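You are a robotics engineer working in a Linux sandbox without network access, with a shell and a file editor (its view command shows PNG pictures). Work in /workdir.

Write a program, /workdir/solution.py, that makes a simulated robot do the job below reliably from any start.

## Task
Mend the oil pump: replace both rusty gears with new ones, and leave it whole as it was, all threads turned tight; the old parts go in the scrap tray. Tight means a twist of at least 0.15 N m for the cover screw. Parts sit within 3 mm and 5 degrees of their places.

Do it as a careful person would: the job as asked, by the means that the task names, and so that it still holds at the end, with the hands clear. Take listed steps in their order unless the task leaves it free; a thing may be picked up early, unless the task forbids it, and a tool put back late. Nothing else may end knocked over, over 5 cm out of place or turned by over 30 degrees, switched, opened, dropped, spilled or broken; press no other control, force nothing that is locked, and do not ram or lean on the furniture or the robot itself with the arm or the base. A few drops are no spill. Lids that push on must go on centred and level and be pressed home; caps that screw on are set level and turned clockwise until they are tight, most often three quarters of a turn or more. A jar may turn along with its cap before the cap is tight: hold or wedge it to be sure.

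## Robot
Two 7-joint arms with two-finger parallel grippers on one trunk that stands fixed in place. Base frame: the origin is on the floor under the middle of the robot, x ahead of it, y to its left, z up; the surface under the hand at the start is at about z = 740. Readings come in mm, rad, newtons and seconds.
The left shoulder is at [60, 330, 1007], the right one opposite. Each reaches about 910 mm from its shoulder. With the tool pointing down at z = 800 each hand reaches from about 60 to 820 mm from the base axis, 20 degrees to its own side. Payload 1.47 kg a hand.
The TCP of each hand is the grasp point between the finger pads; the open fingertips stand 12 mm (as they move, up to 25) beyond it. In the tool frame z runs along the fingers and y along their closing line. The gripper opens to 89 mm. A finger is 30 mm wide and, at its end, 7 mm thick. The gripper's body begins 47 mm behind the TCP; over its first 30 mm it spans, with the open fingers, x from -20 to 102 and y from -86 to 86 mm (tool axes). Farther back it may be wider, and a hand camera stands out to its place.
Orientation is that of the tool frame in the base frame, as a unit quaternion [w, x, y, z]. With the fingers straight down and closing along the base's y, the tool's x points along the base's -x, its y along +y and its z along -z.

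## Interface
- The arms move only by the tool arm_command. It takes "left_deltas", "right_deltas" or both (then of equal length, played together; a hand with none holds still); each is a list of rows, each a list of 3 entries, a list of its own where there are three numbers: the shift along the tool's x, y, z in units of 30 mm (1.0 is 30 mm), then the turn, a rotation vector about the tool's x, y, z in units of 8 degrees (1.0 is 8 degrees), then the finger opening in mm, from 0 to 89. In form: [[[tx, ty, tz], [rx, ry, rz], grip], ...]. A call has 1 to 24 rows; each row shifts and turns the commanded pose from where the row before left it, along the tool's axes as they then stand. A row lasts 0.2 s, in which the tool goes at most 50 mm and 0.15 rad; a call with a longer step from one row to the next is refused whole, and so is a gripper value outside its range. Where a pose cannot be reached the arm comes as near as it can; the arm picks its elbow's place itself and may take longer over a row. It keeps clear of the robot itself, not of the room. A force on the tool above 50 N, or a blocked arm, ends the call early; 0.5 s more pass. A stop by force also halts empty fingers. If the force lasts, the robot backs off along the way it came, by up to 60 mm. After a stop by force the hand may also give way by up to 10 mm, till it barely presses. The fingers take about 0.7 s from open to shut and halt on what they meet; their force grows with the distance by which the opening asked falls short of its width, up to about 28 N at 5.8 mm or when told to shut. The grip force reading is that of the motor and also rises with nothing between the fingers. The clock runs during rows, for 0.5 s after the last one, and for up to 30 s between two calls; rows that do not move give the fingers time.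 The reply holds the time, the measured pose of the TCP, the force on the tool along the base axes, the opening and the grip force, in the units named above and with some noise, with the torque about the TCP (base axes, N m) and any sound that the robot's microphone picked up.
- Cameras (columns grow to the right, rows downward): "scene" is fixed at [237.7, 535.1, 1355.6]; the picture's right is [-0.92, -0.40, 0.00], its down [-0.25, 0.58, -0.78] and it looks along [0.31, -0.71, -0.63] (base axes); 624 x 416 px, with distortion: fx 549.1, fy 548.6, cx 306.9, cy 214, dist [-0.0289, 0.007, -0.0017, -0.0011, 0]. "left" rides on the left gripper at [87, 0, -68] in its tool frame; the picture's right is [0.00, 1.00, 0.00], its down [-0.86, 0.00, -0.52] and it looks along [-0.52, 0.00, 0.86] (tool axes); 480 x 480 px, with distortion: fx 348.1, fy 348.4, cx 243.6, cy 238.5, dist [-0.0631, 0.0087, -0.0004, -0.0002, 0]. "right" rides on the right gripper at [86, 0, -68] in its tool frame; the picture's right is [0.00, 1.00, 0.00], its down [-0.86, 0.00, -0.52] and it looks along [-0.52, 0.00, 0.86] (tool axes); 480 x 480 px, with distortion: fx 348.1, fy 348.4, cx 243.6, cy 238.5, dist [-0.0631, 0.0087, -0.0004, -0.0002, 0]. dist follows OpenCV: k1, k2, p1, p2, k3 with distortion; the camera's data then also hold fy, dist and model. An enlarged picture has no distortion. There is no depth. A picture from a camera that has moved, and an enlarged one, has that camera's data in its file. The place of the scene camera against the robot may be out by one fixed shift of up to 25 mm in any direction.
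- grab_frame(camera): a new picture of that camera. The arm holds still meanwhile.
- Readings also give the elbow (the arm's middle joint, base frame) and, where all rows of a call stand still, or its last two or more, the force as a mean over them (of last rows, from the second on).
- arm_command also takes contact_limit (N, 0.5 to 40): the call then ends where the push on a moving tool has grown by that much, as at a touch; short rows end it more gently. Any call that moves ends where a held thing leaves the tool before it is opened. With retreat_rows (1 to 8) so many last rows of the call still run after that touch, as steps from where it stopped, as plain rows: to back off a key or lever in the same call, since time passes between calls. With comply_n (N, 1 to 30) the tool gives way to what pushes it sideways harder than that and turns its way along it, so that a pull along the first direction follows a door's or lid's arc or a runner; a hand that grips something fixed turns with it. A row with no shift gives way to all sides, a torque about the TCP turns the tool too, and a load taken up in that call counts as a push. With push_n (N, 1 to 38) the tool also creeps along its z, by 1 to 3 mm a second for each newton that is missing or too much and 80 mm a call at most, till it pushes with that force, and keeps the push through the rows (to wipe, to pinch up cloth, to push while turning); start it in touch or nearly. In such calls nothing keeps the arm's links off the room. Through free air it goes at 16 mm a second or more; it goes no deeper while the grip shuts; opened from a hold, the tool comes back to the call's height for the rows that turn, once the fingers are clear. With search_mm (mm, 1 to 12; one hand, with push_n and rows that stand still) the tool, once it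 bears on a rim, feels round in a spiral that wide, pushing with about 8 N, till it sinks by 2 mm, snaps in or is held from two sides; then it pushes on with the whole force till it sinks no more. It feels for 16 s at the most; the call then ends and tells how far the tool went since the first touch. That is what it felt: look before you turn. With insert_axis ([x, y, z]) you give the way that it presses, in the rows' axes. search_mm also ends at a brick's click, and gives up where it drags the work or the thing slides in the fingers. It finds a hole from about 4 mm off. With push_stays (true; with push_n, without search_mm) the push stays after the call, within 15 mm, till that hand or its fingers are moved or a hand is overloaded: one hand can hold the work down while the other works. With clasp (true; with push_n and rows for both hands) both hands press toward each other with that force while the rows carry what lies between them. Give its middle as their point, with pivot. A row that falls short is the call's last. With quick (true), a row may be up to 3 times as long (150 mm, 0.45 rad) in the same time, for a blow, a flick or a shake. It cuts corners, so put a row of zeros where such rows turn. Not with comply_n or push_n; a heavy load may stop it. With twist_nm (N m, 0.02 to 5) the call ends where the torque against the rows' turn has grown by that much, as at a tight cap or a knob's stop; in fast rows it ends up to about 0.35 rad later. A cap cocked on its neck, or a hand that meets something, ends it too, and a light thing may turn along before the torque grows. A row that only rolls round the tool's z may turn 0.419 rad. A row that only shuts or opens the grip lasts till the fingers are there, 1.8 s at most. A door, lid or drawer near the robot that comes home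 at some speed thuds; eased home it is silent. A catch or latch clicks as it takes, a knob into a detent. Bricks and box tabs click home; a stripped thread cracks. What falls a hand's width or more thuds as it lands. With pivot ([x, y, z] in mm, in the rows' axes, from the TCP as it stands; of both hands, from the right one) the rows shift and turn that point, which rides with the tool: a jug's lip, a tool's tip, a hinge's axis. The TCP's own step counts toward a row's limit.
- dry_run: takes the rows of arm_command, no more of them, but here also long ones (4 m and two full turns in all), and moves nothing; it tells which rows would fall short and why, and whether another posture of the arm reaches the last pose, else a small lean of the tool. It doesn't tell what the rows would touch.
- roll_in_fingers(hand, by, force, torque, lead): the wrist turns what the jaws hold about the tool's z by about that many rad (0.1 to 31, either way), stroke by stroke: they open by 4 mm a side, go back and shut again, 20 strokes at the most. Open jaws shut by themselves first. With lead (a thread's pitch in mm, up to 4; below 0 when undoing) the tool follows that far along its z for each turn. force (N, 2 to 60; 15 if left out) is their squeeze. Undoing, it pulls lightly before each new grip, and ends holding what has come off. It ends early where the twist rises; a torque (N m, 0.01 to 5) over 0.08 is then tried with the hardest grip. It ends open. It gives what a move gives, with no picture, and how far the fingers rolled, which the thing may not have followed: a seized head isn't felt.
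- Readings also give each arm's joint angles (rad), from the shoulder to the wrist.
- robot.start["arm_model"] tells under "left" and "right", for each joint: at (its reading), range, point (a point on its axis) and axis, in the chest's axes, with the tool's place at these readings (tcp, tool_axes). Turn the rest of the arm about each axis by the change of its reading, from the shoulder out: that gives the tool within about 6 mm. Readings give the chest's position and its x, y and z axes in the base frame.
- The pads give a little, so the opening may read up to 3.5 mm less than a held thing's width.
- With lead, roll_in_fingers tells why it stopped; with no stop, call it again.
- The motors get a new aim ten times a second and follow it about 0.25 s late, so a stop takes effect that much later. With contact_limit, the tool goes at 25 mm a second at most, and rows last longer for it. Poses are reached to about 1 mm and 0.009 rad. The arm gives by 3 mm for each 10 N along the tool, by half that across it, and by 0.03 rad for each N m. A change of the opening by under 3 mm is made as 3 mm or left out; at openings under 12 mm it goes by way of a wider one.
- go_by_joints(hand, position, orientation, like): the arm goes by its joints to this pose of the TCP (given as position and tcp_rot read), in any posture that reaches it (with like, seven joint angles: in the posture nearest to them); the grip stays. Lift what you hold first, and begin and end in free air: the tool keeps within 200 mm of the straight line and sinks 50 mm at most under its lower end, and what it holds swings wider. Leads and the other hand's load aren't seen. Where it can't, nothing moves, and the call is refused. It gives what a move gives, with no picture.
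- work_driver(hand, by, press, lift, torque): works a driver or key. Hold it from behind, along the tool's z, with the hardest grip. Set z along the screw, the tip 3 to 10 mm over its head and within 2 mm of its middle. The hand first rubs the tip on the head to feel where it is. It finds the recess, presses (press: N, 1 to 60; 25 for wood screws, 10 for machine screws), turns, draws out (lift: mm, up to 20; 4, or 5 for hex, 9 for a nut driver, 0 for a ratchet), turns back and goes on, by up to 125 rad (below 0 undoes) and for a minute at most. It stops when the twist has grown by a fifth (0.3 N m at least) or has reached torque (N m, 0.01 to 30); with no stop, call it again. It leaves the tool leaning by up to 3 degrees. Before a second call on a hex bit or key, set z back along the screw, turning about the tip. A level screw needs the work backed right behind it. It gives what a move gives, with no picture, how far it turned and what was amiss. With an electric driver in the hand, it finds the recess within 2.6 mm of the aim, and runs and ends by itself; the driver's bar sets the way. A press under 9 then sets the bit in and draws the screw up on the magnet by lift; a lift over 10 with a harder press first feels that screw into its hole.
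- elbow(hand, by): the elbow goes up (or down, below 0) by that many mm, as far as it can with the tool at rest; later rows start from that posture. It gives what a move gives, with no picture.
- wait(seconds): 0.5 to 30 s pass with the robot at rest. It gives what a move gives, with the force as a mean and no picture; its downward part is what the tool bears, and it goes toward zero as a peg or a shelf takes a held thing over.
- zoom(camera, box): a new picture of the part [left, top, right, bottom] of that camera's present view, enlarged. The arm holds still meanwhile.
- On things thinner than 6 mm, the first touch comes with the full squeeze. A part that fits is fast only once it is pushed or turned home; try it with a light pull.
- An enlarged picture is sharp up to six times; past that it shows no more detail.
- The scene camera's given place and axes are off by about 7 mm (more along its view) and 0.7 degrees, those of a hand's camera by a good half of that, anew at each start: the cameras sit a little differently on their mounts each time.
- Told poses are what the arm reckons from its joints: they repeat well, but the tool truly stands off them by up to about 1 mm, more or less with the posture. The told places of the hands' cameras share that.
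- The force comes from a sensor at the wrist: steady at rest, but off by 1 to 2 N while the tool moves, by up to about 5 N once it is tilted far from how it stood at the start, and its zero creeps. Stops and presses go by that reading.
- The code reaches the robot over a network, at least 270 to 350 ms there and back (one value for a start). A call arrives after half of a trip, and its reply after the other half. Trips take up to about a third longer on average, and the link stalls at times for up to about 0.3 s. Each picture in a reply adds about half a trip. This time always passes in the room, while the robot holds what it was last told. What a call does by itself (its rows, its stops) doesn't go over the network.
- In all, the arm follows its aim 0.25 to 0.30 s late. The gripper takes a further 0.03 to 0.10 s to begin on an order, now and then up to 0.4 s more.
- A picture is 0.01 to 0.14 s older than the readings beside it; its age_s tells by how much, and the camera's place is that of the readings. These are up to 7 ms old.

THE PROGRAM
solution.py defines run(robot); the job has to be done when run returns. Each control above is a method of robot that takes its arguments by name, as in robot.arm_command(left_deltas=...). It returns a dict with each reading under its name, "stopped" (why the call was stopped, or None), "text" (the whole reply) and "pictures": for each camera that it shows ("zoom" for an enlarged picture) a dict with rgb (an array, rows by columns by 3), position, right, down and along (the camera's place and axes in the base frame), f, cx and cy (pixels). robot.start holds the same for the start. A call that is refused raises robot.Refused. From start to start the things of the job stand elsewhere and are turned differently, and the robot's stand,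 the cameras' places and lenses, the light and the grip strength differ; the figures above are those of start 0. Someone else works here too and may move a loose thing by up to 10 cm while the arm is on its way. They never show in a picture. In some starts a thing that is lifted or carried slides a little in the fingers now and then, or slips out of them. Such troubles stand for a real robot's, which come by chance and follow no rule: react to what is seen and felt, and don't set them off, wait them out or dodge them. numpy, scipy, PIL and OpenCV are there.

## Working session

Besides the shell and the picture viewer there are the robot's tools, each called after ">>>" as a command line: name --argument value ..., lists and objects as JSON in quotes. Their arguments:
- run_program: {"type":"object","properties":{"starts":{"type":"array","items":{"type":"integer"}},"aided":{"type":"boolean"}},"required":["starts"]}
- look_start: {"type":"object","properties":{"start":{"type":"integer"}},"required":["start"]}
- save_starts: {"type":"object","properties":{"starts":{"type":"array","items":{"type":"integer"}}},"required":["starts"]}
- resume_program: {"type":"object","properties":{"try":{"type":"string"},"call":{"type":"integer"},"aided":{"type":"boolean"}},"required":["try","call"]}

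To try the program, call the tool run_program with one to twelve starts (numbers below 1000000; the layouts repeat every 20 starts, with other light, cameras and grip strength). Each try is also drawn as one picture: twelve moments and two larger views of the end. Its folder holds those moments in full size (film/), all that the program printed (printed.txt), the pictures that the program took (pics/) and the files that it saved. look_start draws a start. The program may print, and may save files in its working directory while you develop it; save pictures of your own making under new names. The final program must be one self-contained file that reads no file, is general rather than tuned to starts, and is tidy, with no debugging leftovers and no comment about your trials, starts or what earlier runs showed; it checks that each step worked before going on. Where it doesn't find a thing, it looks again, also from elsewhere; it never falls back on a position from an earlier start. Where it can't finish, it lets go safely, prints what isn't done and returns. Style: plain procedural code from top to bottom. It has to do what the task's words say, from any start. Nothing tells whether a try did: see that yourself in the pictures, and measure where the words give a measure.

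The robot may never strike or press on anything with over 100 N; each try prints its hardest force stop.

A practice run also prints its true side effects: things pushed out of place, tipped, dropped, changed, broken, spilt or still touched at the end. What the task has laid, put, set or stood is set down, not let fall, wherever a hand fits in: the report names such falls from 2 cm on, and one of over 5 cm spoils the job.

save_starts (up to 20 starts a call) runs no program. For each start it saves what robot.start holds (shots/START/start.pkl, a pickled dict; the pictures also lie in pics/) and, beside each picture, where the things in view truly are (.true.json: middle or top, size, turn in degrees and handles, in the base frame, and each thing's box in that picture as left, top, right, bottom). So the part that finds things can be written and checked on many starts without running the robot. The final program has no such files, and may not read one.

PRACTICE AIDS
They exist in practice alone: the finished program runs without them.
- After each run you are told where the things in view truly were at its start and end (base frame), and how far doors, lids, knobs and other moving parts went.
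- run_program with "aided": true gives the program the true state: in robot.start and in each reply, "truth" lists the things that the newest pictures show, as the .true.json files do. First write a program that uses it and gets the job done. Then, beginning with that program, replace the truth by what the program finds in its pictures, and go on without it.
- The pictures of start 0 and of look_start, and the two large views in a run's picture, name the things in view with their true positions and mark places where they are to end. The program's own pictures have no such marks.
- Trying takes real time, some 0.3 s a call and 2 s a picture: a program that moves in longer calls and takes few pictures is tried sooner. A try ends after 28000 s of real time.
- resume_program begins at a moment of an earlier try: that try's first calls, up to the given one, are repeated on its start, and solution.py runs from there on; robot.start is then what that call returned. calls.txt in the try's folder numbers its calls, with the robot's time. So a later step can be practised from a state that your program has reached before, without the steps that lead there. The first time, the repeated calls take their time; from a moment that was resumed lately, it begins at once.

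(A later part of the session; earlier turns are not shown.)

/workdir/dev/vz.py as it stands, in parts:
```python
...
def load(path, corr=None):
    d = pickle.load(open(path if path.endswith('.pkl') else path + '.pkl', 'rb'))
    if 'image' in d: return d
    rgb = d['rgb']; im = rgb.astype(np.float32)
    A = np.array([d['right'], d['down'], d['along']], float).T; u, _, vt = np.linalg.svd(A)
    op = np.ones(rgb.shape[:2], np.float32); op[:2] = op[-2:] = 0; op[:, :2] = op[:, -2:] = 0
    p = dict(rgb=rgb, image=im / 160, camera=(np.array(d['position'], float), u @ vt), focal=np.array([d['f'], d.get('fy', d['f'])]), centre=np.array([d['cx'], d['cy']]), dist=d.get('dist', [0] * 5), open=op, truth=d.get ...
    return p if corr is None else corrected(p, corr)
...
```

```bash
cd /workdir && cat src/f_handling.py
```

```text
# ---------------------------------------------------------------- keeping track of things

def pump_point(x, z):
    return placed(things['pump'], [x, 0, z])


def place_pump(pose):
    things['pump'] = pose
    things.update({name: compose(pose, seat) for name, seat in fitted.items()})


def measure_pump(picture):
    """The arm's own errors change with its posture, so the pump is measured anew before each fine move."""
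    body = PUMP_COVERED if 'cover' in fitted else PUMP_PLATED if 'plate' in fitted else PUMP_OPEN
    known = at_height(things['pump'][0], TABLE), things['pump'][1]
    share, pose = match(body, [known], [past_load(picture)], 5, 1, (3, 3, 1, 0.3))
    if share < 0.3:
        raise Mishap('the pump does not look as it should')
    place_pump(pose)


def measure_hold(*pictures):
    """Measures how the held thing sits in the fingers; it may have slid, most likely downward."""
    kind, hold, pads = kind_of(state['held']), state['hold'], np.array([0, 0, 15])
    down = turn('y', heading(-pictures[0]['tool'][1][2, ::-2]))

    def slid(numbers):
        rotation = spin(numbers[3:])
        return pads + down @ numbers[:3] + rotation @ (hold[0] - pads), rotation @ hold[1]

    def arrange(numbers):
        return compose(pictures[0]['tool'], slid(numbers)), pictures

    spreads = (2, 0.7, 5, 0.5, 2, 5 if kind == 'gear' else 1)
    near = [(0, 0), (-1.5, 0), (1.5, 0), (0, -3), (0, 3), (0, 6), (0, 9)]
    far = [(x, z) for x in range(-12, 13, 4) for z in (-4, 0, 4, 8, 12, 16)]
    results = []
    for shifts in (near, far):
        results += [fit(BODIES[kind], arrange, spreads, (2.5, 1.5, 0.8, 0.5), np.array([x, 0, z, 0, 0, 0.0])) for x, z in shifts]
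        numbers, share = max(results, key=lambda result: result[1] - abs(result[0][0]) / 60 - abs(result[0][2]) / 300)
        if share > (0.6 if held_upright() else 0.7):
            break
    if share > 0.3:
        state['hold'] = slid(numbers)


def measure_loose(name, *pictures):
    """Measures the exact place of a loose thing; tells whether it still is where it was seen, else it counts as astray."""
    kind, known = kind_of(name), things[name]
    reach, step, spreads = (7, 0.8, (3, 3, 6, 1.5, 2, 2)) if kind == 'gear' else (18, 1, (3, 3, 3, 1.5))
    views = [among_things(picture, name) for picture in pictures]
    share, pose = match(BODIES[kind], [nudged(known, [0, 0, yaw]) for yaw in (0, -4, 4)], views, reach, step, spreads)
    if share < (0.33 if kind == 'tray' else 0.45):
        state['astray'].add(name)
        return False
    things[name] = nudged(known, [*(pose[0] - known[0])[:2], spin_of(pose[1] @ known[1].T)[2]])
    return True


def confirm(name, picture):
    if not measure_loose(name, picture):
        raise Mishap(f'the {name} is no longer where it was')


def go_over(point, height):
    """Yields twice, with the hand over the point and its camera on two different sides."""
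    hands = reaching(point) or [max(HANDS, key=lambda hand: arm_state(hand, hand_pose(point, 0))[0])]
    use(state['hand'] if state['hand'] in hands or state['held'] else hands[0])
    hand = state['hand']
    near_end = 1 if arm_state(hand, tool())[1] < 180 else -1
    for roll in (35, 110):
        poses = (within_reach(hand, rolled_pose(hand, at_height(point, z), near_end * roll), 12) for z in np.arange(TABLE + height, 1120, 20))
        travel(next(pose for pose in poses if pose[0][2] > 1090 or room(moving_bulks(pose, 80)) > 8), None if state['held'] else 80)
        yield


def match_key(pictures):
    """Notes the key if it stands in its block."""
    block = things['key block'][0]
    poses = [flat_pose(*block[:2], TABLE + KEY_DEPTH, yaw) for yaw in range(-180, 0, 8)]
    share, pose = match(KEY, poses, pictures, 8, 1.5)
    if share > 0.35:
        things['key'] = at_height(pose[0], TABLE + KEY_DEPTH), pose[1]
    return share > 0.35


def sits(pose, seat):
    """Whether a part is in its place, both given in the pump's frame."""
    return length(pose[0] - seat[0]) < 2.5 and tilt_of(pose) < 4


def note_place(name, pose):
    """Notes where a thing has come to lie, a lid with its ends as they last were; a part may have dropped into its seat."""
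    if name == 'plate' and tilt_of(pose) > 90:
        pose = compose(pose, (6 * UP, turn('x', 180)))
    if name in SEATS and abs(wrap(yaw_of(pose) - yaw_of(things[name]))) > 90:
        pose = compose(pose, flat_pose(0, 0, 0, 180))
    things[name] = pose
    seat = relative(things['pump'], pose)
    x, y, z = seat[0]
    in_cavity = kind_of(name) == 'gear' and np.hypot(abs(x) - SEAT_SPAN, y) < 4 and z < GEAR_SEAT + 14 and tilt_of(seat) < 10
    if in_cavity or name in SEATS and sits(seat, SEATS[name]):
        fitted[name] = seat


def in_tray(name):
    return name in things and (abs(local(things['tray'], things[name][0])) < [56, 51, 40]).all()


def inspect(name, point, reach):
    """Looks from two sides for a thing within reach of the point, at rest on the bench or else tumbled anyhow."""
    kind, point = kind_of(name), at_height(point, TABLE + 22)
    radius = reach + (24 if kind == 'gear' else 60)
    pictures = [among_things(look(around(point, radius)), name) for _ in go_over(point, 92 + radius)]
    spots, rises = [point], range(-18, 25, 6) if kind == 'gear' else range(-18, 91, 9)
    if kind == 'gear' and reach > 20:
        spots = [spot for rise in (3, 48) for spot in likely_places(pictures, metal_cue, ground(point + rise * UP, reach, 2), 18, 2)]
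        reach = 20

    def hovering(pose):
        height = lowest([(BODIES[kind], pose)]) - TABLE
        return max(-height, min(height, room([(BULKS[kind], pose)], [name, 'leaflet', *state['astray']])))

    def mistaken(pose):
        mixed = len({other[:3] for other in state['astray'] if kind_of(other) == 'gear'}) > 1
        return kind == 'gear' and mixed and looks_rusty(pose, pictures[0]) != name.startswith('old')

    found = [(share, pose) for share, pose in (match_resting(kind, pictures, spot, reach) for spot in spots) if not mistaken(pose)]
    for spot in spots if name in things or state['tries'] > 1 else ():
        if all(share < 0.6 for share, _ in found):
            share, pose = match_tumbled(kind, pictures, spot, reach, rises, hovering)
            found += [(share - 0.05, pose)] if share and not mistaken(pose) else []
    share, pose = best_of(found)
    if share > 0.45:
        note_place(name, pose)
    return share > 0.45


def outlying(points):
    """How far points lie from the middle of the bench toward its edges, off which a thing might roll."""
    return (abs(points - things['pump'][0])[..., :2] - [120, 200]).clip(0).max(-1)


def look_round_for(name):
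    """Searches the bench round the place where a thing was last, each time from elsewhere."""
    in_block = name == 'key' and length(things['key'][0] - things['key block'][0]) < 12
    kind, sought = kind_of(name), 'key block' if in_block else name
    centre = things[name][0] + [*[(0, 0), (0, 160), (0, -160), (-120, 0), (0, 300), (100, 0)][state['searches'] % 6], 0]
    others = [other for other in things if other not in (name, sought) and other not in state['astray']]
    pictures = [apart_from(past_load(look()), others) for _ in go_over(centre, 290)]
    cue = {'gear': metal_cue, 'plate': BRASS, 'key': RED}.get(kind)
    points = likely_places(pictures, cue, ground(at_height(centre, TABLE + 18), 220, 2), 18, 6) if cue else []
    if not cue or in_block:
        yaws = yaw_of(things[sought]) + np.arange(-90, 90, 5)
        share, pose = discover(sought, pictures, centre) if in_block else home_in(BODIES[name], yaws, pictures, centre, 160)
        if share > 0.5 and sought != 'cover':
            things[sought] = at_height(pose[0], TABLE), pose[1]
            if not in_block or match_key(pictures):
                return True
        points += [pose[0]] * (sought == 'cover')
    return any(inspect(name, point, 16 if kind == 'gear' else 50) for point in [point for point in points if outlying(point) < 160][:3])


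def seek(name):
    """Finds a thing that was moved or has slipped away: where it fell, on the pump, in the tray, or on the bench."""
    kind, last, searches = kind_of(name), things[name], state['searches']
    bulks = [(BULKS[kind], last)]
    awkward = lowest(bulks) > TABLE + KEY_DEPTH + 1 or name != 'key' and room(bulks, [name]) < 10
    place = [last[0] if awkward else None, things['pump'][0], things['tray'][0], last[0]][searches % 4]
    if not (kind in TUMBLES and place is not None and inspect(name, place, 80) or look_round_for(name)):
        state['searches'] += 1
        raise Mishap(f'the {name} is not to be seen')
    state['astray'].discard(name)
    state['searches'] = 0


def find_strays():
    """Finds what has gone astray, and what it may have knocked; fingers that have caught it anew first put it down."""
    if not state['held'] and state['opening'] == 0 and reading('width') > 3:
        move((at_height(tool()[0], TABLE + 30), tool()[1]), 5, contact_limit=3)
        set_opening(state['release'])
    place = things[min(state['astray'])][0]
    pictures = [look() for _ in go_over(place, 260)]
    for name, pose in list(things.items()):
        loose = kind_of(name) in BODIES and name not in {*fitted, *state['astray']} and (name == 'tray' or not in_tray(name))
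        if loose and length((pose[0] - place)[:2]) < 170 and showing(pictures, pose[0]):
            measure_loose(name, *showing(pictures, pose[0]))
    for name in sorted(state['astray']):
        seek(name)


# ---------------------------------------------------------------- taking and putting

def upright_grips(name):
    """The grips by which a thing can be fitted, as groups of (opening, width, tool poses), best group first."""
    kind, pose = kind_of(name), things[name]
    if tilt_of(pose) > (40 if kind in SEATS else 12):
        return []
    if kind == 'gear':
        yaws = yaw_of(things['pump']) + np.array([0, 180]) if name in fitted else range(0, 360, 15)
        return [(28, 12, [hand_pose(placed(pose, [0, 0, 36]), yaw) for yaw in yaws])]
    if kind == 'key':
        return [(40, 16, [compose(pose, hand_pose([0, 0, 69.5], half)) for half in (0, 180)])]
    height = 26 if kind == 'cover' else 23.4 + 0.6 * (state['tries'] % 3) if name in fitted else 23
    return [(opening, 54, [compose(pose, hand_pose([x, 0, height], half)) for x in shifts for half in (0, 180)])
            for opening, shifts in ((70, [0]), (64, [0]), (64, [-14, 14, -24, 24]))]


def pitches_for(hold, tilt, least=-27):
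    """The pitches of the tool that bring a thing held like this to that tilt."""
    x, _, z = DOWN @ hold[1][:, 2]
    pitches = {round(wrap(side * tilt - heading([z, x])), 1) for side in SIDES}
    return [pitch for pitch in pitches if least < pitch < 52]


def tips_further(gear, grip, opening):
    """Whether the wrist can tip a gear from this grip to its next rest, with the hand clear of the bench."""
    hold = relative(grip, gear)
    for pitch in pitches_for(hold, max([rest for rest in RESTS['gear'] if rest < tilt_of(gear) - 15], default=0)):
        pose = hand_pose([0, 0, 0], 0, pitch)
        if lowest([(hand_bulk(opening), pose)]) - lowest([(GEAR, compose(pose, hold))]) > abs(pitch) / 10 - 0.5:
            return True
    return False


def stands_key(key, grip):
    """Whether the wrist can bring the key upright from this grip."""
    return bool(pitches_for(relative(grip, key), 0, -48))


def other_grips(name):
    """Groups of grips by which a thing can be moved: the first two bring it nearer upright, later ones are for cramped places."""
    kind, pose = kind_of(name), things[name]
    tilt, axis = tilt_of(pose), pose[1][:, 2]
    across = (0, 180) if 15 < tilt < 165 else range(0, 360, 20)

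    def grips(opening, width, height, shifts, yaws=across, rolls=(0,), depth=7, wanted=lambda grip: True):
        point = placed(pose, [0, 0, height])
        rotations = [spin(roll * axis) @ hand_pose(point, heading(axis) + yaw, pitch)[1]
                     for roll in rolls for yaw in yaws for pitch in range(-24, 49, 8)]
        poses = [(point + rotation @ [shift, 0, depth - fingertip(width)], rotation) for rotation in rotations for shift in shifts]
        return opening, width, list(filter(wanted, poses))

    def past_teeth(grip):
        return gap((hand_bulk(12), grip), (TEETH, pose)) > 1

    if kind == 'gear':
        yield grips(56, 35, -2.5, [0], wanted=lambda grip: tips_further(pose, grip, 56))
        yield grips(46, 35, -2.5, (0, -6, 6), wanted=lambda grip: tips_further(pose, grip, 46))
        yield grips(46, 35, -2.5, (0, -6, 6, -11, 11))
        for height in (19, -20):
            yield grips(24, 12, height, (0, -5, 5, -10, 10), wanted=past_teeth)
        if abs(tilt - 90) < 15:
            yield grips(60, 49, 0, (0, -5, 5, -9, 9), yaws=(-90, 90))
            yield grips(46, 35, -2.5, (0, -6, 6), depth=4)
        if 15 < tilt < 165:
            yield grips(46, 35, -2.5, (0, -8, 8), rolls=(-15, 15, -30, 30, -45, 45))
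            for height in (19, -20):
                yield grips(24, 12, height, (0, -10, 10), rolls=(-15, 15, -30, 30, -45, 45, -65, 65), wanted=past_teeth)
    elif kind == 'key':
        level = abs(pose[1][2, 0]) < 0.1 and 15 < tilt < 165
        for depth in (7, 4):
            yield grips(80, 64, 75.4, (10, 11.5), depth=depth, wanted=lambda grip: level and stands_key(pose, grip))
        yield grips(80, 64, 75.4, (0, -8, 8), depth=5, wanted=lambda grip: level)
        for height in (45, 30, 15):
            yield grips(22, 6, height, (0, -10, 10), depth=4, rolls=(0, -20, 20))
    else:
        middle = 3 if kind == 'plate' else 8
        rotations = [turn('z', half) @ turn('y', pitch) @ DOWN for half in (0, 180) for pitch in range(-60, 61, 15)]
        for depth in (8, 4):
            yield 66, 54, [compose(pose, ([x, 0, middle] + rotation[:, 2] * (depth - fingertip(54)), rotation))
                           for rotation in rotations for x in (0, -18, 18) if (pose[1] @ rotation)[2, 2] < -0.75]


def choose_grip(name, hands, groups):
    """The hand, tool pose, opening and width from the first group that has room, or None."""
    for opening, width, poses in groups:
        choice = easiest(hands, poses, opening, (name, 'pump') if name in fitted else (name,))
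        if choice:
            return *choice, opening, width
    return None


def righting_grip(name, hands):
    """A grip from which a lying thing can be brought nearer upright; the key only by a hand that reaches its block."""
    return choose_grip(name, hands if name == 'key' else HANDS, itertools.islice(other_grips(name), 2))


def take(name, choice):
    """Looks again from just above, grips, and lifts while feeling for resistance."""
    if not choice:
        raise Mishap(f'no hand has room to take the {name}')
    hand, grip, opening, width = choice
    use(hand)
    planned = things[name]
    outline = corners_of(BULKS[kind_of(name)], planned)
    hover = max(30, outline[:, 2].max() + 10 - lowest(moving_bulks(grip, opening)))
    travel(raised(grip, hover), opening)
    if name in fitted:
        measure_pump(look(around(pump_point(0, HOUSING_TOP), 60)))
    else:
        confirm(name, look(outline))
    grip = compose(things[name], relative(planned, grip))
    if length((grip[0] - tool()[0])[:2]) > 1.5:
        move(raised(grip, hover))
        come_to_rest()
    trouble = 'the fingers met something on the way down'
    if not move(grip, 5, contact_limit=4) or tool()[0][2] < grip[0][2] + 2.5:
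        set_opening(0)
        trouble = f"the fingers shut to {reading('width'):.0f} mm" if abs(reading('width') - width) > 5 else lift(name, opening)
    if trouble:
        set_opening(opening)
        move(raised(tool(), hover))
        if name not in fitted:
            state['astray'].add(name)
            state['failed'].append(grip)
        raise Mishap(f'could not take the {name}: {trouble}')


def lift(name, opening):
    """Raises the gripped thing; one that resists is left where it is, and the reason is given."""
    grip, pose, seat = tool(), things.pop(name), fitted.pop(name, None)
    shift, rotation = relative(grip, pose)
    state.update(held=name, hold=(shift * [1, abs(shift[1]) > 3, 1], rotation), width=reading('width'), release=opening)
    if move(raised(grip, 36), contact_limit=10):
        move(grip, 3, contact_limit=4)
        state['held'], things[name] = None, pose
        fitted.update({name: seat} if seat else {})
        return 'it did not come up'
    return None


def drag_clear(name):
    """Presses the shut fingers on a thing that lies too close to something, and draws it toward open bench."""
    kind, pose = kind_of(name), things[name]
    middle, half = {'gear': (-2.5, 17), 'key': (75.4, 8), 'plate': (3, 3), 'cover': (16, 15)}[kind]
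    top = placed(pose, [0, 0, middle]) + (half + fingertip(0)) * UP
    shift = max(circle(32, corners=12), key=lambda shift: room([(BULKS[kind], nudged(pose, shift))], [name]))
    choice = easiest(HANDS, [hand_pose(top, yaw) for yaw in range(0, 360, 15)], 0, [name])
    if not choice or lowest([(BODIES[kind], pose)]) > TABLE + 35:
        raise Mishap(f'no hand has room to take the {name}')
    use(choice[0])
    travel(raised(choice[1], 25), 0)
    state['astray'].add(name)
    if move(raised(choice[1], -8), 4, contact_limit=5):
        play(rows_through(line(*stances(nudged(tool(), shift)), 4)), push_n=10)
    move(raised(tool(), 40))
    things[name] = nudged(pose, shift)
    seek(name)


def holding_at(pose):
    """The tool pose that puts the held thing at this pose."""
    return compose(pose, inverse(state['hold']))


def let_go():
    name, state['held'] = state['held'], None
    things[name] = compose(tool(), state['hold'])
    set_opening(state['release'])


def standing_at(point, rotation):
    """The pose with this rotation of the tool in which the held thing rests on the point."""
    thing = point, rotation @ state['hold'][1]
    return holding_at(raised(thing, point[2] - corners_of(BODIES[kind_of(state['held'])], thing)[:, 2].min()))


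def rest_on(goal):
    """Lowers the held thing until it is felt to stand, and only then lets go."""
    move(raised(goal, 9))
    touched = move(raised(goal, -6), 2.5, contact_limit=3)
    if not touched or tool()[0][2] > goal[0][2] + 7:
        move(raised(goal, 40))
        state['failed'].append(goal)
        raise Mishap(f"the {state['held']} did not come to rest at the height of its place")
    let_go()


def free_spots(hands):
    """A choice of bare places round the pump that the hand in use and one of these can reach."""
    spots = things['pump'][0] + box(range(-176, 100, 14), range(-238, 250, 14), [3])
    spots = np.array([spot for spot in spots if reaching(spot, hands) and reaching(spot, [state['hand']])])
    space = np.min([distances(BULKS[kind_of(name)], pose, spots) for name, pose in things.items()], axis=0)
    stretch = np.min([np.linalg.norm((spots - SHOULDERS[hand])[:, :2], axis=1) for hand in hands], axis=0)
    score = space.clip(0, 100) - 0.2 * (stretch - 600).clip(0) - 0.08 * np.linalg.norm(spots - tool()[0], axis=1)
    chosen = []
    for spot in spots[np.argsort(-score)[:150]]:
        if all(length(spot - other) > 25 for other in chosen):
            chosen.append(spot)
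    return [at_height(spot, TABLE) for spot in chosen[:24]]


def handy(pose, hands):
    """Whether the held thing, resting at this pose, could be taken upright by one of these hands or be tipped further."""
    name, state['held'] = state['held'], None
    things[name] = pose
    groups = upright_grips(name)
    choice = choose_grip(name, hands, groups) if groups else righting_grip(name, hands)
    state['held'] = name
    del things[name]
    return choice is not None


def resting_goal(hands):
    """The tool pose for setting the held thing down, a gear as upright as the wrist allows."""
    spots, end_to_end = free_spots(hands), abs(state['hold'][1][1, 2]) > 0.7
    for pitches in [[0]] if end_to_end else [pitches_for(state['hold'], rest) for rest in RESTS[kind_of(state['held'])]]:
        goals = [standing_at(spot, hand_pose(spot, yaw, pitch)[1]) for spot in spots for yaw in range(0, 360, 30) for pitch in pitches]
        scored = [(ease(state['hand'], raised(goal, 1), state['release']), goal) for goal in goals]
        scored = [(outlying(goal[0]) / 8 - score, goal) for score, goal in scored if score is not None]
        for _, goal in sorted(scored, key=lambda entry: entry[0])[:40]:
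            if handy(compose(goal, state['hold']), hands):
                return goal
    raise Mishap(f"there is no room to set the {state['held']} down")


def put_key_in(yaws):
    """Stands the held key in its block at the handiest of these yaws; tells whether the hand can do so."""
    def goal(yaw):
        return holding_at(flat_pose(*things['key block'][0][:2], TABLE + KEY_DEPTH, yaw))

    scores = {yaw: ease(state['hand'], raised(goal(yaw), 10), state['release'], ['key block']) for yaw in yaws}
    yaw = max((yaw for yaw in yaws if scores[yaw] is not None), key=scores.get, default=None)
    if yaw is None:
        return False
    travel(raised(goal(yaw), 50))
    picture = look(np.vstack([corners_of(KEY_BLOCK, things['key block']), corners_of(KEY, compose(tool(), state['hold']))]))
    measure_hold(picture)
    confirm('key block', picture)
    press_home(goal(yaw), 7, 4, 5 * held_upright())
    let_go()
    things['key'] = flat_pose(*things['key block'][0][:2], TABLE + KEY_DEPTH, yaw)
    return True


def set_down(hands):
    """Puts the held thing on a free spot within reach of these hands, or the key in its block."""
    name = state['held']
    if name == 'key' and put_key_in([state['key yaw'] + yaw for yaw in range(0, 360, 180 if held_upright() else 15)]):
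        return
    goal = resting_goal(hands)
    spot = at_height(compose(goal, state['hold'])[0], TABLE)
    travel(raised(goal, 30))
    measure_hold(look(corners_of(BODIES[kind_of(name)], compose(tool(), state['hold']))))
    rest_on(standing_at(spot, goal[1]))
    if name in SEATS:
        things[name] = flat_pose(*things[name][0][:2], TABLE, yaw_of(things[name]))
    elif name != 'key' and not inspect(name, spot, 16):
        state['astray'].add(name)
        raise Mishap(f'the {name} did not stay where it was put')


def empty_hand():
    if state['held']:
        set_down([state['hand']])


def stand(name, hands):
    """Regrasps a thing until it rests upright where one of these hands can take it; gives that grip."""
    if state['held'] != name:
        empty_hand()
    for _ in range(7):
        if state['held'] != name:
            choice = choose_grip(name, hands, upright_grips(name))
            if choice:
                return choice
            choice = choose_grip(name, HANDS, upright_grips(name))
            if name not in fitted:
                choice = choice or righting_grip(name, hands) or choose_grip(name, HANDS, other_grips(name))
                if not choice:
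                    drag_clear(name)
                    continue
            take(name, choice)
        set_down(hands)
    raise Mishap(f'the {name} will not stand upright')


def held_upright():
    """Whether the hand has its load in the grip by which it can be fitted."""
    width = {'gear': 12, 'key': 16}.get(kind_of(state['held']), 54)
    return bool(state['hold'][1][2, 2] < -0.98 and abs(state['width'] - width) < 5)


def fetch(name, hands):
    """Ends with the thing held upright in one of these hands."""
    if state['held'] != name or state['hand'] not in hands or not held_upright():
        take(name, stand(name, hands))


def roll_rows(degrees, step=24):
    """Rows that turn the tool anticlockwise, seen from above."""
    count = int(np.ceil(abs(degrees) / step))
    return [row(rotation=(0, 0, -degrees / count)) for _ in range(count)]


def wriggle_rows(depth, twist):
    """Rows that go down while twisting to and fro, which eases a part past its chamfer."""
    down = [row((0, 0, depth / 2))]
    return roll_rows(twist) + roll_rows(-2 * twist) + down + roll_rows(2 * twist) + roll_rows(-twist) + down


def press_home(goal, slack, force, twist):
    """Lowers the tool until it bears; where the held thing has landed on a rim, wriggles it, then tries close by."""
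    def lower(target):
        move(raised(target, goal[0][2] - 8 - target[0][2]), 2.5, contact_limit=force)
        return tool()[0][2] < goal[0][2] + slack

    for shift in [(0, 0), *circle(1 + 0.4 * (state['tries'] % 3), corners=6)]:
        target = nudged(raised(goal, tool()[0][2] - goal[0][2] + (4 if any(shift) else -3)), shift)
        move(target)
        if lower(target):
            return
        play([row((0, 0, 2))] + wriggle_rows(1.6, twist) + [row((0, 0, -3))])
        if lower(tool()):
            return
    move(raised(tool(), 30), 10)
    raise Mishap(f"the {state['held']} does not go in")
```

```bash
cd /workdir && cat src/g_job.py
```

```text
# ---------------------------------------------------------------- the job

OLD_GEARS = {-1: 'old gear 1', 1: 'old gear 2'}
NEW_GEARS = ('new gear 1', 'new gear 2')
STROKE, TIGHT = 240, 0.3


def begin(robot):
    start = robot.start
    things.clear()
    fitted.clear()
    state.update(robot=robot, reply=start, at_rest=True, hand='left', opening=89, held=None, width=0, astray=set(), searches=0,
                 corrections={hand: np.zeros(6) for hand in HANDS}, overview=[])
    state['mounts'] = {hand: relative(tool(hand), (start['pictures'][hand]['position'], axes_of(start['pictures'][hand])))
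                       for hand in HANDS}
    state['lenses'] = {hand: lens_of(start['pictures'][hand]) for hand in HANDS}
    state['first looks'] = [picture_from(hand, start['pictures'][hand]) for hand in HANDS]


def find_pump():
    """The cameras do not agree well yet, so each picture is matched by itself."""
    pictures = state['first looks']
    if state['tries']:
        use(HANDS[state['tries'] % 2])
        outward = OUTWARD[state['hand']]
        travel(rolled_pose(state['hand'], np.array([330 + 30 * state['tries'], 40 * state['tries'] * outward, 1090]), 30 * outward), 89)
        pictures = [look()]
    guesses = [discover('pump', [picture], (500, 0)) for picture in pictures]
    guesses = [pose for share, pose in guesses if share > 0.55]
    if not guesses:
        raise Mishap('the pump is not to be seen')
    pose = max(guesses, key=lambda pose: sum(match(PUMP_SHUT, [pose], [picture], 25, 2.5)[0] for picture in pictures))
    fitted.update(SEATS)
    fitted.update({name: flat_pose(side * SEAT_SPAN, 0, GEAR_SEAT, 0) for side, name in OLD_GEARS.items()})
    place_pump((at_height(pose[0], TABLE), pose[1]))
    state['worker'] = max(HANDS, key=lambda hand: arm_state(hand, hand_pose(pose[0], 0))[0])
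    if not state['tries']:
        state.update(hand=state['worker'], opening=89)


def calibrate(worker):
    """Measures how a hand's camera really sits, from views of the pump with the wrist rolled differently."""
    hand = state['worker'] if worker else next(hand for hand in HANDS if hand != state['worker'])
    use(hand)
    state['corrections'][hand] = np.zeros(6)
    middle, pictures = pump_point(0, 50), []
    for back, height, roll, half in ((40, 240, 50, 95), (0, 165, 290, 110), (0, 165, 170, 110), (0, 165, 50, 110)):
        pose = rolled_pose(hand, at_height(middle, TABLE + height + 12 * state['tries']) - [back, 0, 0], roll * OUTWARD[hand])
        travel(within_reach(hand, pose, 18), 89)
        pictures.append(look(around(middle, half)))
    share, correction, pose = camera_error(PUMP_SHUT, things['pump'], pictures)
    if share < 0.5:
        raise Mishap(f'the views of the pump by the {hand} camera do not agree')
    state['corrections'][hand] = correction
    place_pump(pose)
    view_bench()


def view_bench():
    """Two pictures from high up of the side of the bench that lies before the hand in use."""
    hand = state['hand']
    aside = (130 if hand == 'left' else -200) * (1, 0.3, 1.6)[state['tries'] // 2 % 3]
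    for back in (0, 150):
        pose = rolled_pose(hand, at_height(things['pump'][0] + [-back, aside, 0], TABLE + 350), 25 * OUTWARD[hand])
        travel(within_reach(hand, pose, 25), 89)
        state['overview'].append(look())


def find_things():
    if state['tries']:
        use(HANDS[state['tries'] % 2])
        view_bench()
    for name in ('tray', 'gear block', 'key block', 'leaflet'):
        if name not in things:
            pictures = [apart_from(picture, things) for picture in state['overview']]
            share, pose = discover(name, pictures, things['pump'][0] - [120, 0, 0])
            if share > (0.55 if name == 'leaflet' else 0.42):
                things[name] = at_height(pose[0], TABLE), pose[1]
    if 'key block' in things and 'key' not in things and not match_key(showing(state['overview'], things['key block'][0] + 85 * UP)):
        del things['key block']
    needed = ('tray', 'key') + ('gear block', 'leaflet') * (state['tries'] < 2)
    missing = [name for name in needed if name not in things]
    if missing:
        raise Mishap(f"the {' and the '.join(missing)} cannot be seen")
    state['key yaw'] = yaw_of(things['key'])


def find_new_gear(name):
    if state['tries']:
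        use(HANDS[state['tries'] % 2])
        view_bench()
    pictures = [apart_from(picture, things, 4) for picture in state['overview'][-4:]]
    grid = ground(things['pump'][0] + [-40, -60, 22], 260 + 25 * state['tries'], 2)
    for point in likely_places(pictures, metal_cue, grid, 18, 4):
        if inspect(name, point, 16):
            return
    raise Mishap(f'the {name} is not to be seen')


def stand_new_gear(name):
    stand(name, [state['worker']])


def socket_turn(top, picture):
    """The direction of the corners of a screw's socket, from the dark and light round its far rim."""
    ring = np.c_[circle(3.1, corners=120), np.full(120, -0.6)]
    shade = np.log(sample(picture['image'], to_pixels(picture, top + ring[:, None]))[:, 0].mean(1) + 0.02)
    away = at_height(top - picture['camera'][0], 0)
    weights = (ring @ away / length(away) + 1).clip(0)
    darkness = ndimage.uniform_filter1d(shade, 20, mode='wrap') - shade
    return np.degrees(np.angle(weights * darkness @ (ring[:, 0] + 1j * ring[:, 1]) ** 6)) / 6


def sight_screw(side, roll):
    """Measures the key and a screw from just above; gives how far the screw is out and the tool's pose with the key in it."""
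    if state['held'] == 'key' and (length(state['hold'][0][:2]) > 2.5 or not 60 < state['hold'][0][2] < 82):
        stow_key()
    fetch('key', [state['worker']])
    home = pump_point(side * SCREW_SPAN, HEAD_TOP)
    rotation = rolled_pose(state['hand'], home, roll)[1]
    travel((home + 29 * UP - rotation @ state['hold'][0], rotation))
    whole = look(np.vstack([around(home, 35), corners_of(KEY, compose(tool(), state['hold']))]))
    close = look(around(home + 14 * UP, 20))
    measure_hold(whole, close)
    measure_pump(whole)
    home = pump_point(side * SCREW_SPAN, HEAD_TOP)
    share, head = best_of(settle(HEAD, flat_pose(*home + rise * UP, 0), [past_load(close)], (1.5, 1, 0.6, 0.4), (0.15, 0.15, 1, 5))
                          for rise in range(0, 15, 2))
    if share < 0.5:
        raise Mishap('the head of the screw is not to be seen')
    rotation = turn('z', wrap(socket_turn(head[0], close) - heading(rotation @ state['hold'][1][:, 0]), 60)) @ rotation
    return head[0][2] - home[2], (head[0] - SOCKET_DEPTH * UP - rotation @ state['hold'][0], rotation)


def twist_felt():
    """The torque with which the screw resists a clockwise turn."""
    return float(reading('wrist_torque')[2]) - state['torque zero']


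def set_key_in(goal):
    """Aims a little toward the shoulder, since the arm gives outward when it presses."""
    state['torque zero'] = float(reading('wrist_torque')[2])
    inward = SHOULDERS[state['hand']][:2] - goal[0][:2]
    press_home(nudged(goal, 0.3 * inward / length(inward)), 1.8, 8, 8)
    state['seat'] = tool()[0][2]


def unwind():
    """Turns the tool until the key is slack in the socket."""
    for _ in range(8):
        if abs(twist_felt()) > 0.06:
            play(roll_rows(1.5 * np.sign(twist_felt()) + 22 * twist_felt()))


def next_bite(stroke):
    """After a stroke, draws the key out, turns it back and sets it in again; tells whether it went to the due depth."""
    unwind()
    shortfall = 0.3 * (4 - reading('ft_force')[2])
    play([row((0, 0, -10)), row()] + roll_rows(-stroke) + [row(), row(), row((0, 0, 4)), row((0, 0, 3.6 + shortfall))]
         + wriggle_rows(2.4, 10))
    state['seat'] += PITCH * stroke / 360
    return tool()[0][2] < state['seat'] + 1.5


def draw_key_out():
    """A key that sticks in the socket is worked loose, not torn out."""
    height = tool()[0][2] + 15
    for _ in range(8):
        unwind()
        if not move(raised(tool(), height - tool()[0][2]), contact_limit=12):
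            return
        if reading('ft_force')[2] < -5:
            play([row((0, 0, 2))] + roll_rows(6) + roll_rows(-6))
    raise Mishap('the key sticks in the screw')


def undo_screw(side):
    """Turns a screw out and leaves it standing in the cover.

    A screw that has only just caught in its thread will not turn back, so the last stroke begins with a short turn inward."""
    turned_through = False
    for _ in range(10):
        rise, goal = sight_screw(side, 75)
        if turned_through and rise > THREAD_LENGTH - 1.3:
            return
        set_key_in(goal)
        degrees = 60 * round((THREAD_LENGTH - rise) / PITCH * 6 - 1)
        strokes = [min(STROKE, degrees - done) for done in range(0, degrees, STROKE)]
        turned_through = (all(not play(roll_rows(stroke), twist_nm=0.5) and next_bite(stroke) for stroke in strokes)
                          and not play(roll_rows(-30) + [row()]) and not play(roll_rows(30 + STROKE), twist_nm=0.5))
        draw_key_out()
    raise Mishap('the screw does not come out')


def snug():
    """Turns on in small steps; tells whether the twist got high enough before the wrist's end."""
    for _ in range(30):
        if twist_felt() < TIGHT and arm_state(state['hand'], tool())[1] > 15:
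            play(roll_rows(-3 - 20 * (TIGHT - twist_felt())))
    return twist_felt() >= TIGHT


def tighten_screw(side):
    """Runs a screw in until its twist is well above the least asked, and sees that its head is down."""
    tight = False
    for _ in range(8):
        rise, goal = sight_screw(side, 300)
        if tight and rise > 2:
            undo_screw(side)
            raise Mishap('the screw binds before it is home')
        if tight:
            return
        set_key_in(goal)
        for _ in range(13):
            if play(roll_rows(-STROKE, 12), twist_nm=0.12) or twist_felt() > 0.12:
                tight = snug()
                break
            if not next_bite(-STROKE):
                break
        draw_key_out()
    raise Mishap('the screw does not go down')


def take_key():
    fetch('key', [state['worker']])


def stow_key():
    take_key()
    if not (put_key_in([state['key yaw']]) or put_key_in([state['key yaw'] + 180])):
        raise Mishap('there is no room to put the key back')


def lay_aside(name):
    fetch(name, [state['worker']])
    set_down([state['worker']])


def take_cover_off():
    if state['tries'] in (2, 4) and 'cover' in fitted:
        for side in SIDES:
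            undo_screw(side)
    lay_aside('cover')


def seated_gear(picture, side):
    """The share of edges met, and the pose in the pump's frame, of the gear in one of the seats."""
    poses = [compose(things['pump'], flat_pose(side * SEAT_SPAN, 0, GEAR_SEAT, yaw)) for yaw in range(0, 36, 4)]
    share, pose = match(GEAR_SEATED, poses, [picture], 1, 0.5, (0.5, 0.5, 5, 3))
    return share, relative(things['pump'], pose)


def note_old_gears():
    """Looks how the old gears mesh, so that the new ones can be set the same way."""
    yaw = yaw_of(things['pump'])
    travel(easiest([state['hand']], [hand_pose(pump_point(0, 130), yaw + half) for half in (0, 180)], 40)[1], 40)
    picture = look(around(pump_point(0, HOUSING_TOP), 55))
    measure_pump(picture)
    share, pose = seated_gear(picture, -1)
    if share < 0.3:
        raise Mishap('the old gears are not to be seen')
    state['mesh'] = yaw_of(pose)


def scrap(name):
    if in_tray(name):
        return
    fetch(name, reaching(things['tray'][0]) or HANDS)

    def goal():
        spots = [placed(things['tray'], [x, y, 4]) for x, y in mirrored((25, 18))]
        poses = [standing_at(spot, hand_pose(spot, yaw)[1]) for spot in spots for yaw in range(0, 360, 30)]
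        choice = easiest([state['hand']], poses, state['release'], ['tray'])
        if not choice:
            raise Mishap('there is no room in the tray')
        return choice[1]

    planned, tray = goal(), things['tray']
    travel(raised(planned, 45))
    picture = look()
    measure_hold(picture)
    confirm('tray', picture)
    spot = placed(things['tray'], at_height(local(tray, compose(planned, state['hold'])[0]), 4))
    rest_on(standing_at(spot, planned[1]))


def put_in(name, seats, hover):
    """Sets the held part into the pump at the handiest of these seats and checks that it sits."""
    def goal(seat):
        return holding_at(compose(things['pump'], seat))

    roll = arm_state(state['hand'], tool())[1]
    seat = min(seats, key=lambda seat: abs(wrap(yaw_of(goal(seat)) - yaw_of(things['pump']), 180))
               + abs(arm_state(state['hand'], goal(seat))[1] - roll) / 100)
    travel(raised(goal(seat), hover))
    picture = look(around(pump_point(0, HOUSING_TOP + 15), 62))
    measure_hold(picture)
    measure_pump(picture)
    press_home(goal(seat), 3.5, 8, 8 if kind_of(name) == 'gear' else 2)
    let_go()
    fitted[name] = seat
    move(raised(tool(), 45), 20)
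    picture = look(around(pump_point(0, HOUSING_TOP + 10), 58))
    measure_pump(picture)
    body = GEAR_SEATED if kind_of(name) == 'gear' else BODIES[name]
    share, pose = settle(body, things[name], [picture], (4, 2.5, 1.5, 0.8, 0.5), (0.7, 0.7, 5, 3, 1, 1))
    if share < 0.3 or not sits(relative(things['pump'], pose), seat):
        del fitted[name]
        state['astray'].add(name)
        raise Mishap(f'the {name} does not sit as it should')
    fitted[name] = relative(things['pump'], pose)


def fit_gear(name):
    """The second gear is set with its teeth in the gaps of the first."""
    others = [fitted[other] for other in NEW_GEARS if other != name and other in fitted]
    side = -np.sign(others[0][0][0]) if others else -1
    phase = 18 - yaw_of(others[0]) if others else state['mesh']
    seats = [flat_pose(side * SEAT_SPAN, 0, GEAR_SEAT, phase + 36 * tooth) for tooth in range(10)]
    if name not in fitted or not sits(fitted[name], flat_pose(np.sign(fitted[name][0][0]) * SEAT_SPAN, 0, GEAR_SEAT, 0)):
        fetch(name, reaching(pump_point(side * SEAT_SPAN, 0)))
        put_in(name, seats, 42)


def fit_lid(name):
    if name not in fitted:
        fetch(name, [state['worker']])
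        put_in(name, [SEATS[name]], 30)


def attempt(step, *arguments):
    """Runs a step until it has worked; before each try it finds whatever has gone astray."""
    state['failed'] = []
    for tries in range(9):
        state['tries'] = tries
        try:
            if state['astray']:
                find_strays()
            step(*arguments)
            return True
        except (Mishap, state['robot'].Refused) as mishap:
            print(f'Setback: {mishap}.')
    return False


def clear_hands():
    """Puts down what a hand still holds, if need be just as it is held, and moves the hand aside."""
    if state['held'] and state['tries'] > 1:
        goal = standing_at(free_spots([state['hand']])[state['tries'] - 2], tool()[1])
        travel(raised(goal, 30))
        rest_on(goal)
    empty_hand()
    park()


def run(robot):
    begin(robot)
    steps = [('find the pump', find_pump),
             ("check the helping hand's camera", calibrate, False),
             ("check the working hand's camera", calibrate, True),
             ('find the tray and the key', find_things)]
    for name in NEW_GEARS:
        steps += [(f'find {name}', find_new_gear, name)]
    for name in NEW_GEARS:
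        steps += [(f'stand {name} upright', stand_new_gear, name)]
    steps += [('take the key', take_key),
              ('undo the first screw', undo_screw, -1),
              ('undo the second screw', undo_screw, 1),
              ('put the key back', stow_key),
              ('take the cover off', take_cover_off),
              ('take the wear plate off', lay_aside, 'plate'),
              ('look at the old gears', note_old_gears),
              ('put the first old gear in the tray', scrap, OLD_GEARS[-1]),
              ('put the second old gear in the tray', scrap, OLD_GEARS[1]),
              ('fit the first new gear', fit_gear, NEW_GEARS[0]),
              ('fit the second new gear', fit_gear, NEW_GEARS[1]),
              ('fit the wear plate', fit_lid, 'plate'),
              ('fit the cover', fit_lid, 'cover'),
              ('take the key again', take_key),
              ('tighten the first screw', tighten_screw, -1),
              ('tighten the second screw', tighten_screw, 1),
              ('put the key away', stow_key)]
    undone, stuck = [], False
    for title, step, *arguments in steps:
        if stuck or not attempt(step, *arguments):
            undone.append(title)
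            only_scrap_lost = step is scrap and state['astray'] == set(arguments)
            stuck = stuck or not only_scrap_lost
            state['astray'].clear()
    attempt(clear_hands)
    print('Not done: ' + '; '.join(undone) + '.' if undone else 'The pump is mended.')
```

```bash
cd /workdir && ls runs | tail -30; grep -n "#28[5-9] \|#29[0-6] \|#35[0-6] " runs/041_start126/moves.txt | cut -c1-330; python3 - <<'E'
import pickle,glob
f=sorted(glob.glob('shots/*/start.pkl'))[0]
s=pickle.load(open(f,'rb'))
import pprint; pprint.pprint(s['arm_model'],width=200)
E
```

```text
035_start94
035_start97
039_start102
039_start104
039_start107
039_start94
039_start95
039_start96
039_start98
039_start99
040_start108
040_start109
040_start110
040_start111
040_start112
040_start113
040_start114
040_start115
040_start116
040_start117
040_start118
040_start119
041_start120
041_start121
041_start122
041_start123
041_start124
041_start125
041_start126
041_start127
229: 635.8 #285 left arm_ rows 6  p [648.3, 99.7, 848.9] roll 111.4 lean 0.2 F [-0.7, -0.5, -1.3] T [0.09, -0.05, 0.01] w 11.9 gf 28 j [10, 39, 16, 83, -11, 60, -62] bend 59 |  | 
230: 637.2 #286 left wait rows 0 {'seconds': 0.5} p [648.4, 99.7, 848.4] roll 111.5 lean 0.1 F [-0.1, -0.5, -1.1] T [0.07, 0.0, 0.02] w 11.9 gf 28 j [10, 39, 16, 83, -11, 60, -62] bend 59 |  | 
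231: 640.7 #288 left arm_ rows 1  p [650.8, 98.7, 817.0] roll 111.5 lean 0.5 F [0.1, -1.0, 0.4] T [0.1, -0.01, 0.03] w 11.9 gf 28 j [10, 42, 15, 84, -12, 56, -62] bend 55 |  | 
232: 642.9 #289 left arm_ rows 8 {'contact_limit': 3} p [648.0, 100.4, 804.5] roll 111.5 lean 0.4 F [0.2, -0.7, 0.0] T [0.06, -0.05, 0.02] w 11.9 gf 28 j [10, 43, 15, 84, -12, 55, -61] bend 54 | stopped in row 7 (left hand): the force on the tool changed by as much as was asked; the commanded pose now li | 
233: 644.2 #290 left arm_ rows 1  p [647.9, 100.4, 804.5] roll 111.5 lean 0.4 F [-0.2, -0.5, 0.2] T [0.07, -0.02, 0.01] w 28.1 gf 0 j [10, 43, 15, 84, -12, 55, -61] bend 54 |  | 
234: 648.8 #291 left arm_ rows 16  p [280.1, 401.4, 1079.2] roll 31.6 lean 0.3 F [0.3, -0.4, 0.0] T [0.05, 0.04, 0.0] w 60.1 gf 0 j [-8, -49, -6, 137, -4, 92, -142] bend 91 |  | 
235: 653.5 #292 right arm_ rows 14  p [731.6, -347.3, 830.2] roll 331.5 lean 0.1 F [0.5, 0.4, -0.8] T [-0.06, 0.11, 0.02] w 28.1 gf 0 j [152, -59, -132, 65, -42, 72, -133] bend 63 |  | 
236: 655.0 #293 right elbo rows 0 {'hand': 'right', 'by': 250} p [731.7, -346.4, 831.0] roll 331.5 lean 0.1 F [0.7, 0.7, -0.3] T [-0.08, 0.12, 0.02] w 28.1 gf 0 j [166, -51, -160, 67, -17, 65, -143] bend 63 |  | right hand out of reach, approached as far as the arm can: row 1
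237: 656.4 #294 right wait rows 0 {'seconds': 0.5} p [731.6, -347.6, 830.2] roll 331.5 lean 0.2 F [0.6, 0.2, -0.5] T [-0.04, 0.12, 0.01] w 28.1 gf 0 j [166, -51, -159, 67, -17, 65, -143] bend 63 |  | 
238: 658.8 #296 right arm_ rows 1  p [733.4, -346.0, 830.5] roll 331.3 lean 0.2 F [0.6, 0.5, -0.6] T [-0.09, 0.12, 0.01] w 28.1 gf 0 j [166, -51, -159, 66, -18, 66, -143] bend 64 |  | 
285: 758.2 #350 right arm_ rows 3  p [650.2, -70.2, 864.6] roll 66.8 lean 0.9 F [0.6, 0.4, -0.6] T [-0.04, 0.12, 0.01] w 69.5 gf 0 j [171, -51, -129, 76, -39, 71, 133] bend 62 |  | 
286: 759.6 #351 right wait rows 0 {'seconds': 0.5} p [650.3, -70.3, 864.3] roll 66.8 lean 0.8 F [0.6, 0.2, -0.6] T [-0.03, 0.12, 0.01] w 69.5 gf 0 j [171, -51, -129, 76, -39, 71, 133] bend 62 |  | 
287: 761.4 #353 right elbo rows 0 {'hand': 'right', 'by': 250} p [650.3, -70.2, 864.6] roll 66.8 lean 0.9 F [0.6, 0.2, -0.5] T [-0.03, 0.12, 0.01] w 69.5 gf 0 j [174, -49, -135, 76, -34, 69, 131] bend 62 |  | right hand out of reach, approached as far as the arm can: row 1
288: 763.5 #354 right arm_ rows 8  p [567.3, 67.2, 819.2] roll 94.5 lean 0.4 F [0.9, 0.9, -0.9] T [-0.11, 0.19, 0.02] w 69.5 gf 0 j [175, -80, -93, 75, -80, 89, 118] bend 57 |  | right hand out of reach, approached as far as the arm can: row 6 (row 6: joint 1 at its end (1 is at the shoulder); short by 12.0 mm and 0.052 rad)
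289: 764.7 #355 right elbo rows 0 {'hand': 'right', 'by': 250} p [567.8, 66.8, 819.9] roll 94.4 lean 0.2 F [0.6, 0.2, -0.3] T [-0.03, 0.12, 0.0] w 69.5 gf 0 j [175, -80, -93, 75, -80, 90, 118] bend 57 |  | right hand out of reach, approached as far as the arm can: row 1
290: 766.1 #356 right arm_ rows 24  p [567.6, 66.9, 819.8] roll 101.8 lean 0.3 F [0.6, 0.1, -0.5] T [-0.02, 0.11, 0.02] w 69.5 gf 0 j [175, -80, -93, 75, -80, 90, 110] bend 57 |  | right hand out of reach, approached as far as the arm can: row 2 (row 2: joint 1 at its end (1 is at the shoulder); short by 5.0 mm and 0.14 rad)
{'left': {'at': [1.05645, -0.40684, -0.37821, 1.99997, -0.14608, 1.52472, -2.42671],
          'axis': [[0.0, 0.0, -1.0], [0.8706, 0.492, 0.0], [0.1946, -0.3444, -0.9184], [0.6422, 0.7525, -0.1461], [-0.7551, 0.6538, 0.0479], [0.6545, 0.756, -0.0008], [0.0019, -0.0006, 1.0]],
          'point': [[60.0, 330.0, 0.0], [60.0, 330.0, 0.0], [3.0, 430.9, 269.1], [41.9, 401.4, 288.4], [310.7, 183.7, 348.6], [310.7, 183.7, 348.6], [368.0, 134.0, 251.4]],
          'range': [[-3.05433, 3.05433], [-2.02458, 2.05949], [-3.05433, 3.05433], [-0.05236, 3.15905], [-3.05433, 3.05433], [-1.65806, 3.10669], [-3.05433, 3.05433]],
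          'slides': [False, False, False, False, False, False, False],
          'tcp': [367.7, 134.1, 101.6],
          'tool_axes': [[-1.0, -0.0013, 0.0019], [-0.0013, 1.0, 0.0006], [-0.0019, 0.0006, -1.0]]},
 'right': {'at': [1.1034, -0.54699, -0.43302, 2.11743, -0.22078, 1.52943, -2.40506],
           'axis': [[0.0, 0.0, 1.0], [-0.8928, 0.4505, 0.0], [-0.2343, -0.4644, 0.8541], [-0.6489, 0.7289, 0.2183], [0.7402, 0.6711, -0.0406], [-0.6717, 0.7408, -0.0006], [0.0009, 0.0, -1.0]],
           'point': [[60.0, -330.0, 0.0], [60.0, -330.0, 0.0], [-8.7, -466.1, 250.2], [29.3, -439.7, 275.0], [296.5, -220.3, 336.7], [296.5, -220.3, 336.7], [352.9, -169.2, 239.7]],
           'range': [[-3.05433, 3.05433], [-2.02458, 2.05949], [-3.05433, 3.05433], [-0.05236, 3.15905], [-3.05433, 3.05433], [-1.65806, 3.10669], [-3.05433, 3.05433]],
           'slides': [False, False, False, False, False, False, False],
           'tcp': [353.0, -169.2, 89.9],
           'tool_axes': [[-1.0, 0.0001, -0.0009], [0.0001, 1.0, 0.0], [0.0009, 0.0, -1.0]]}}
```

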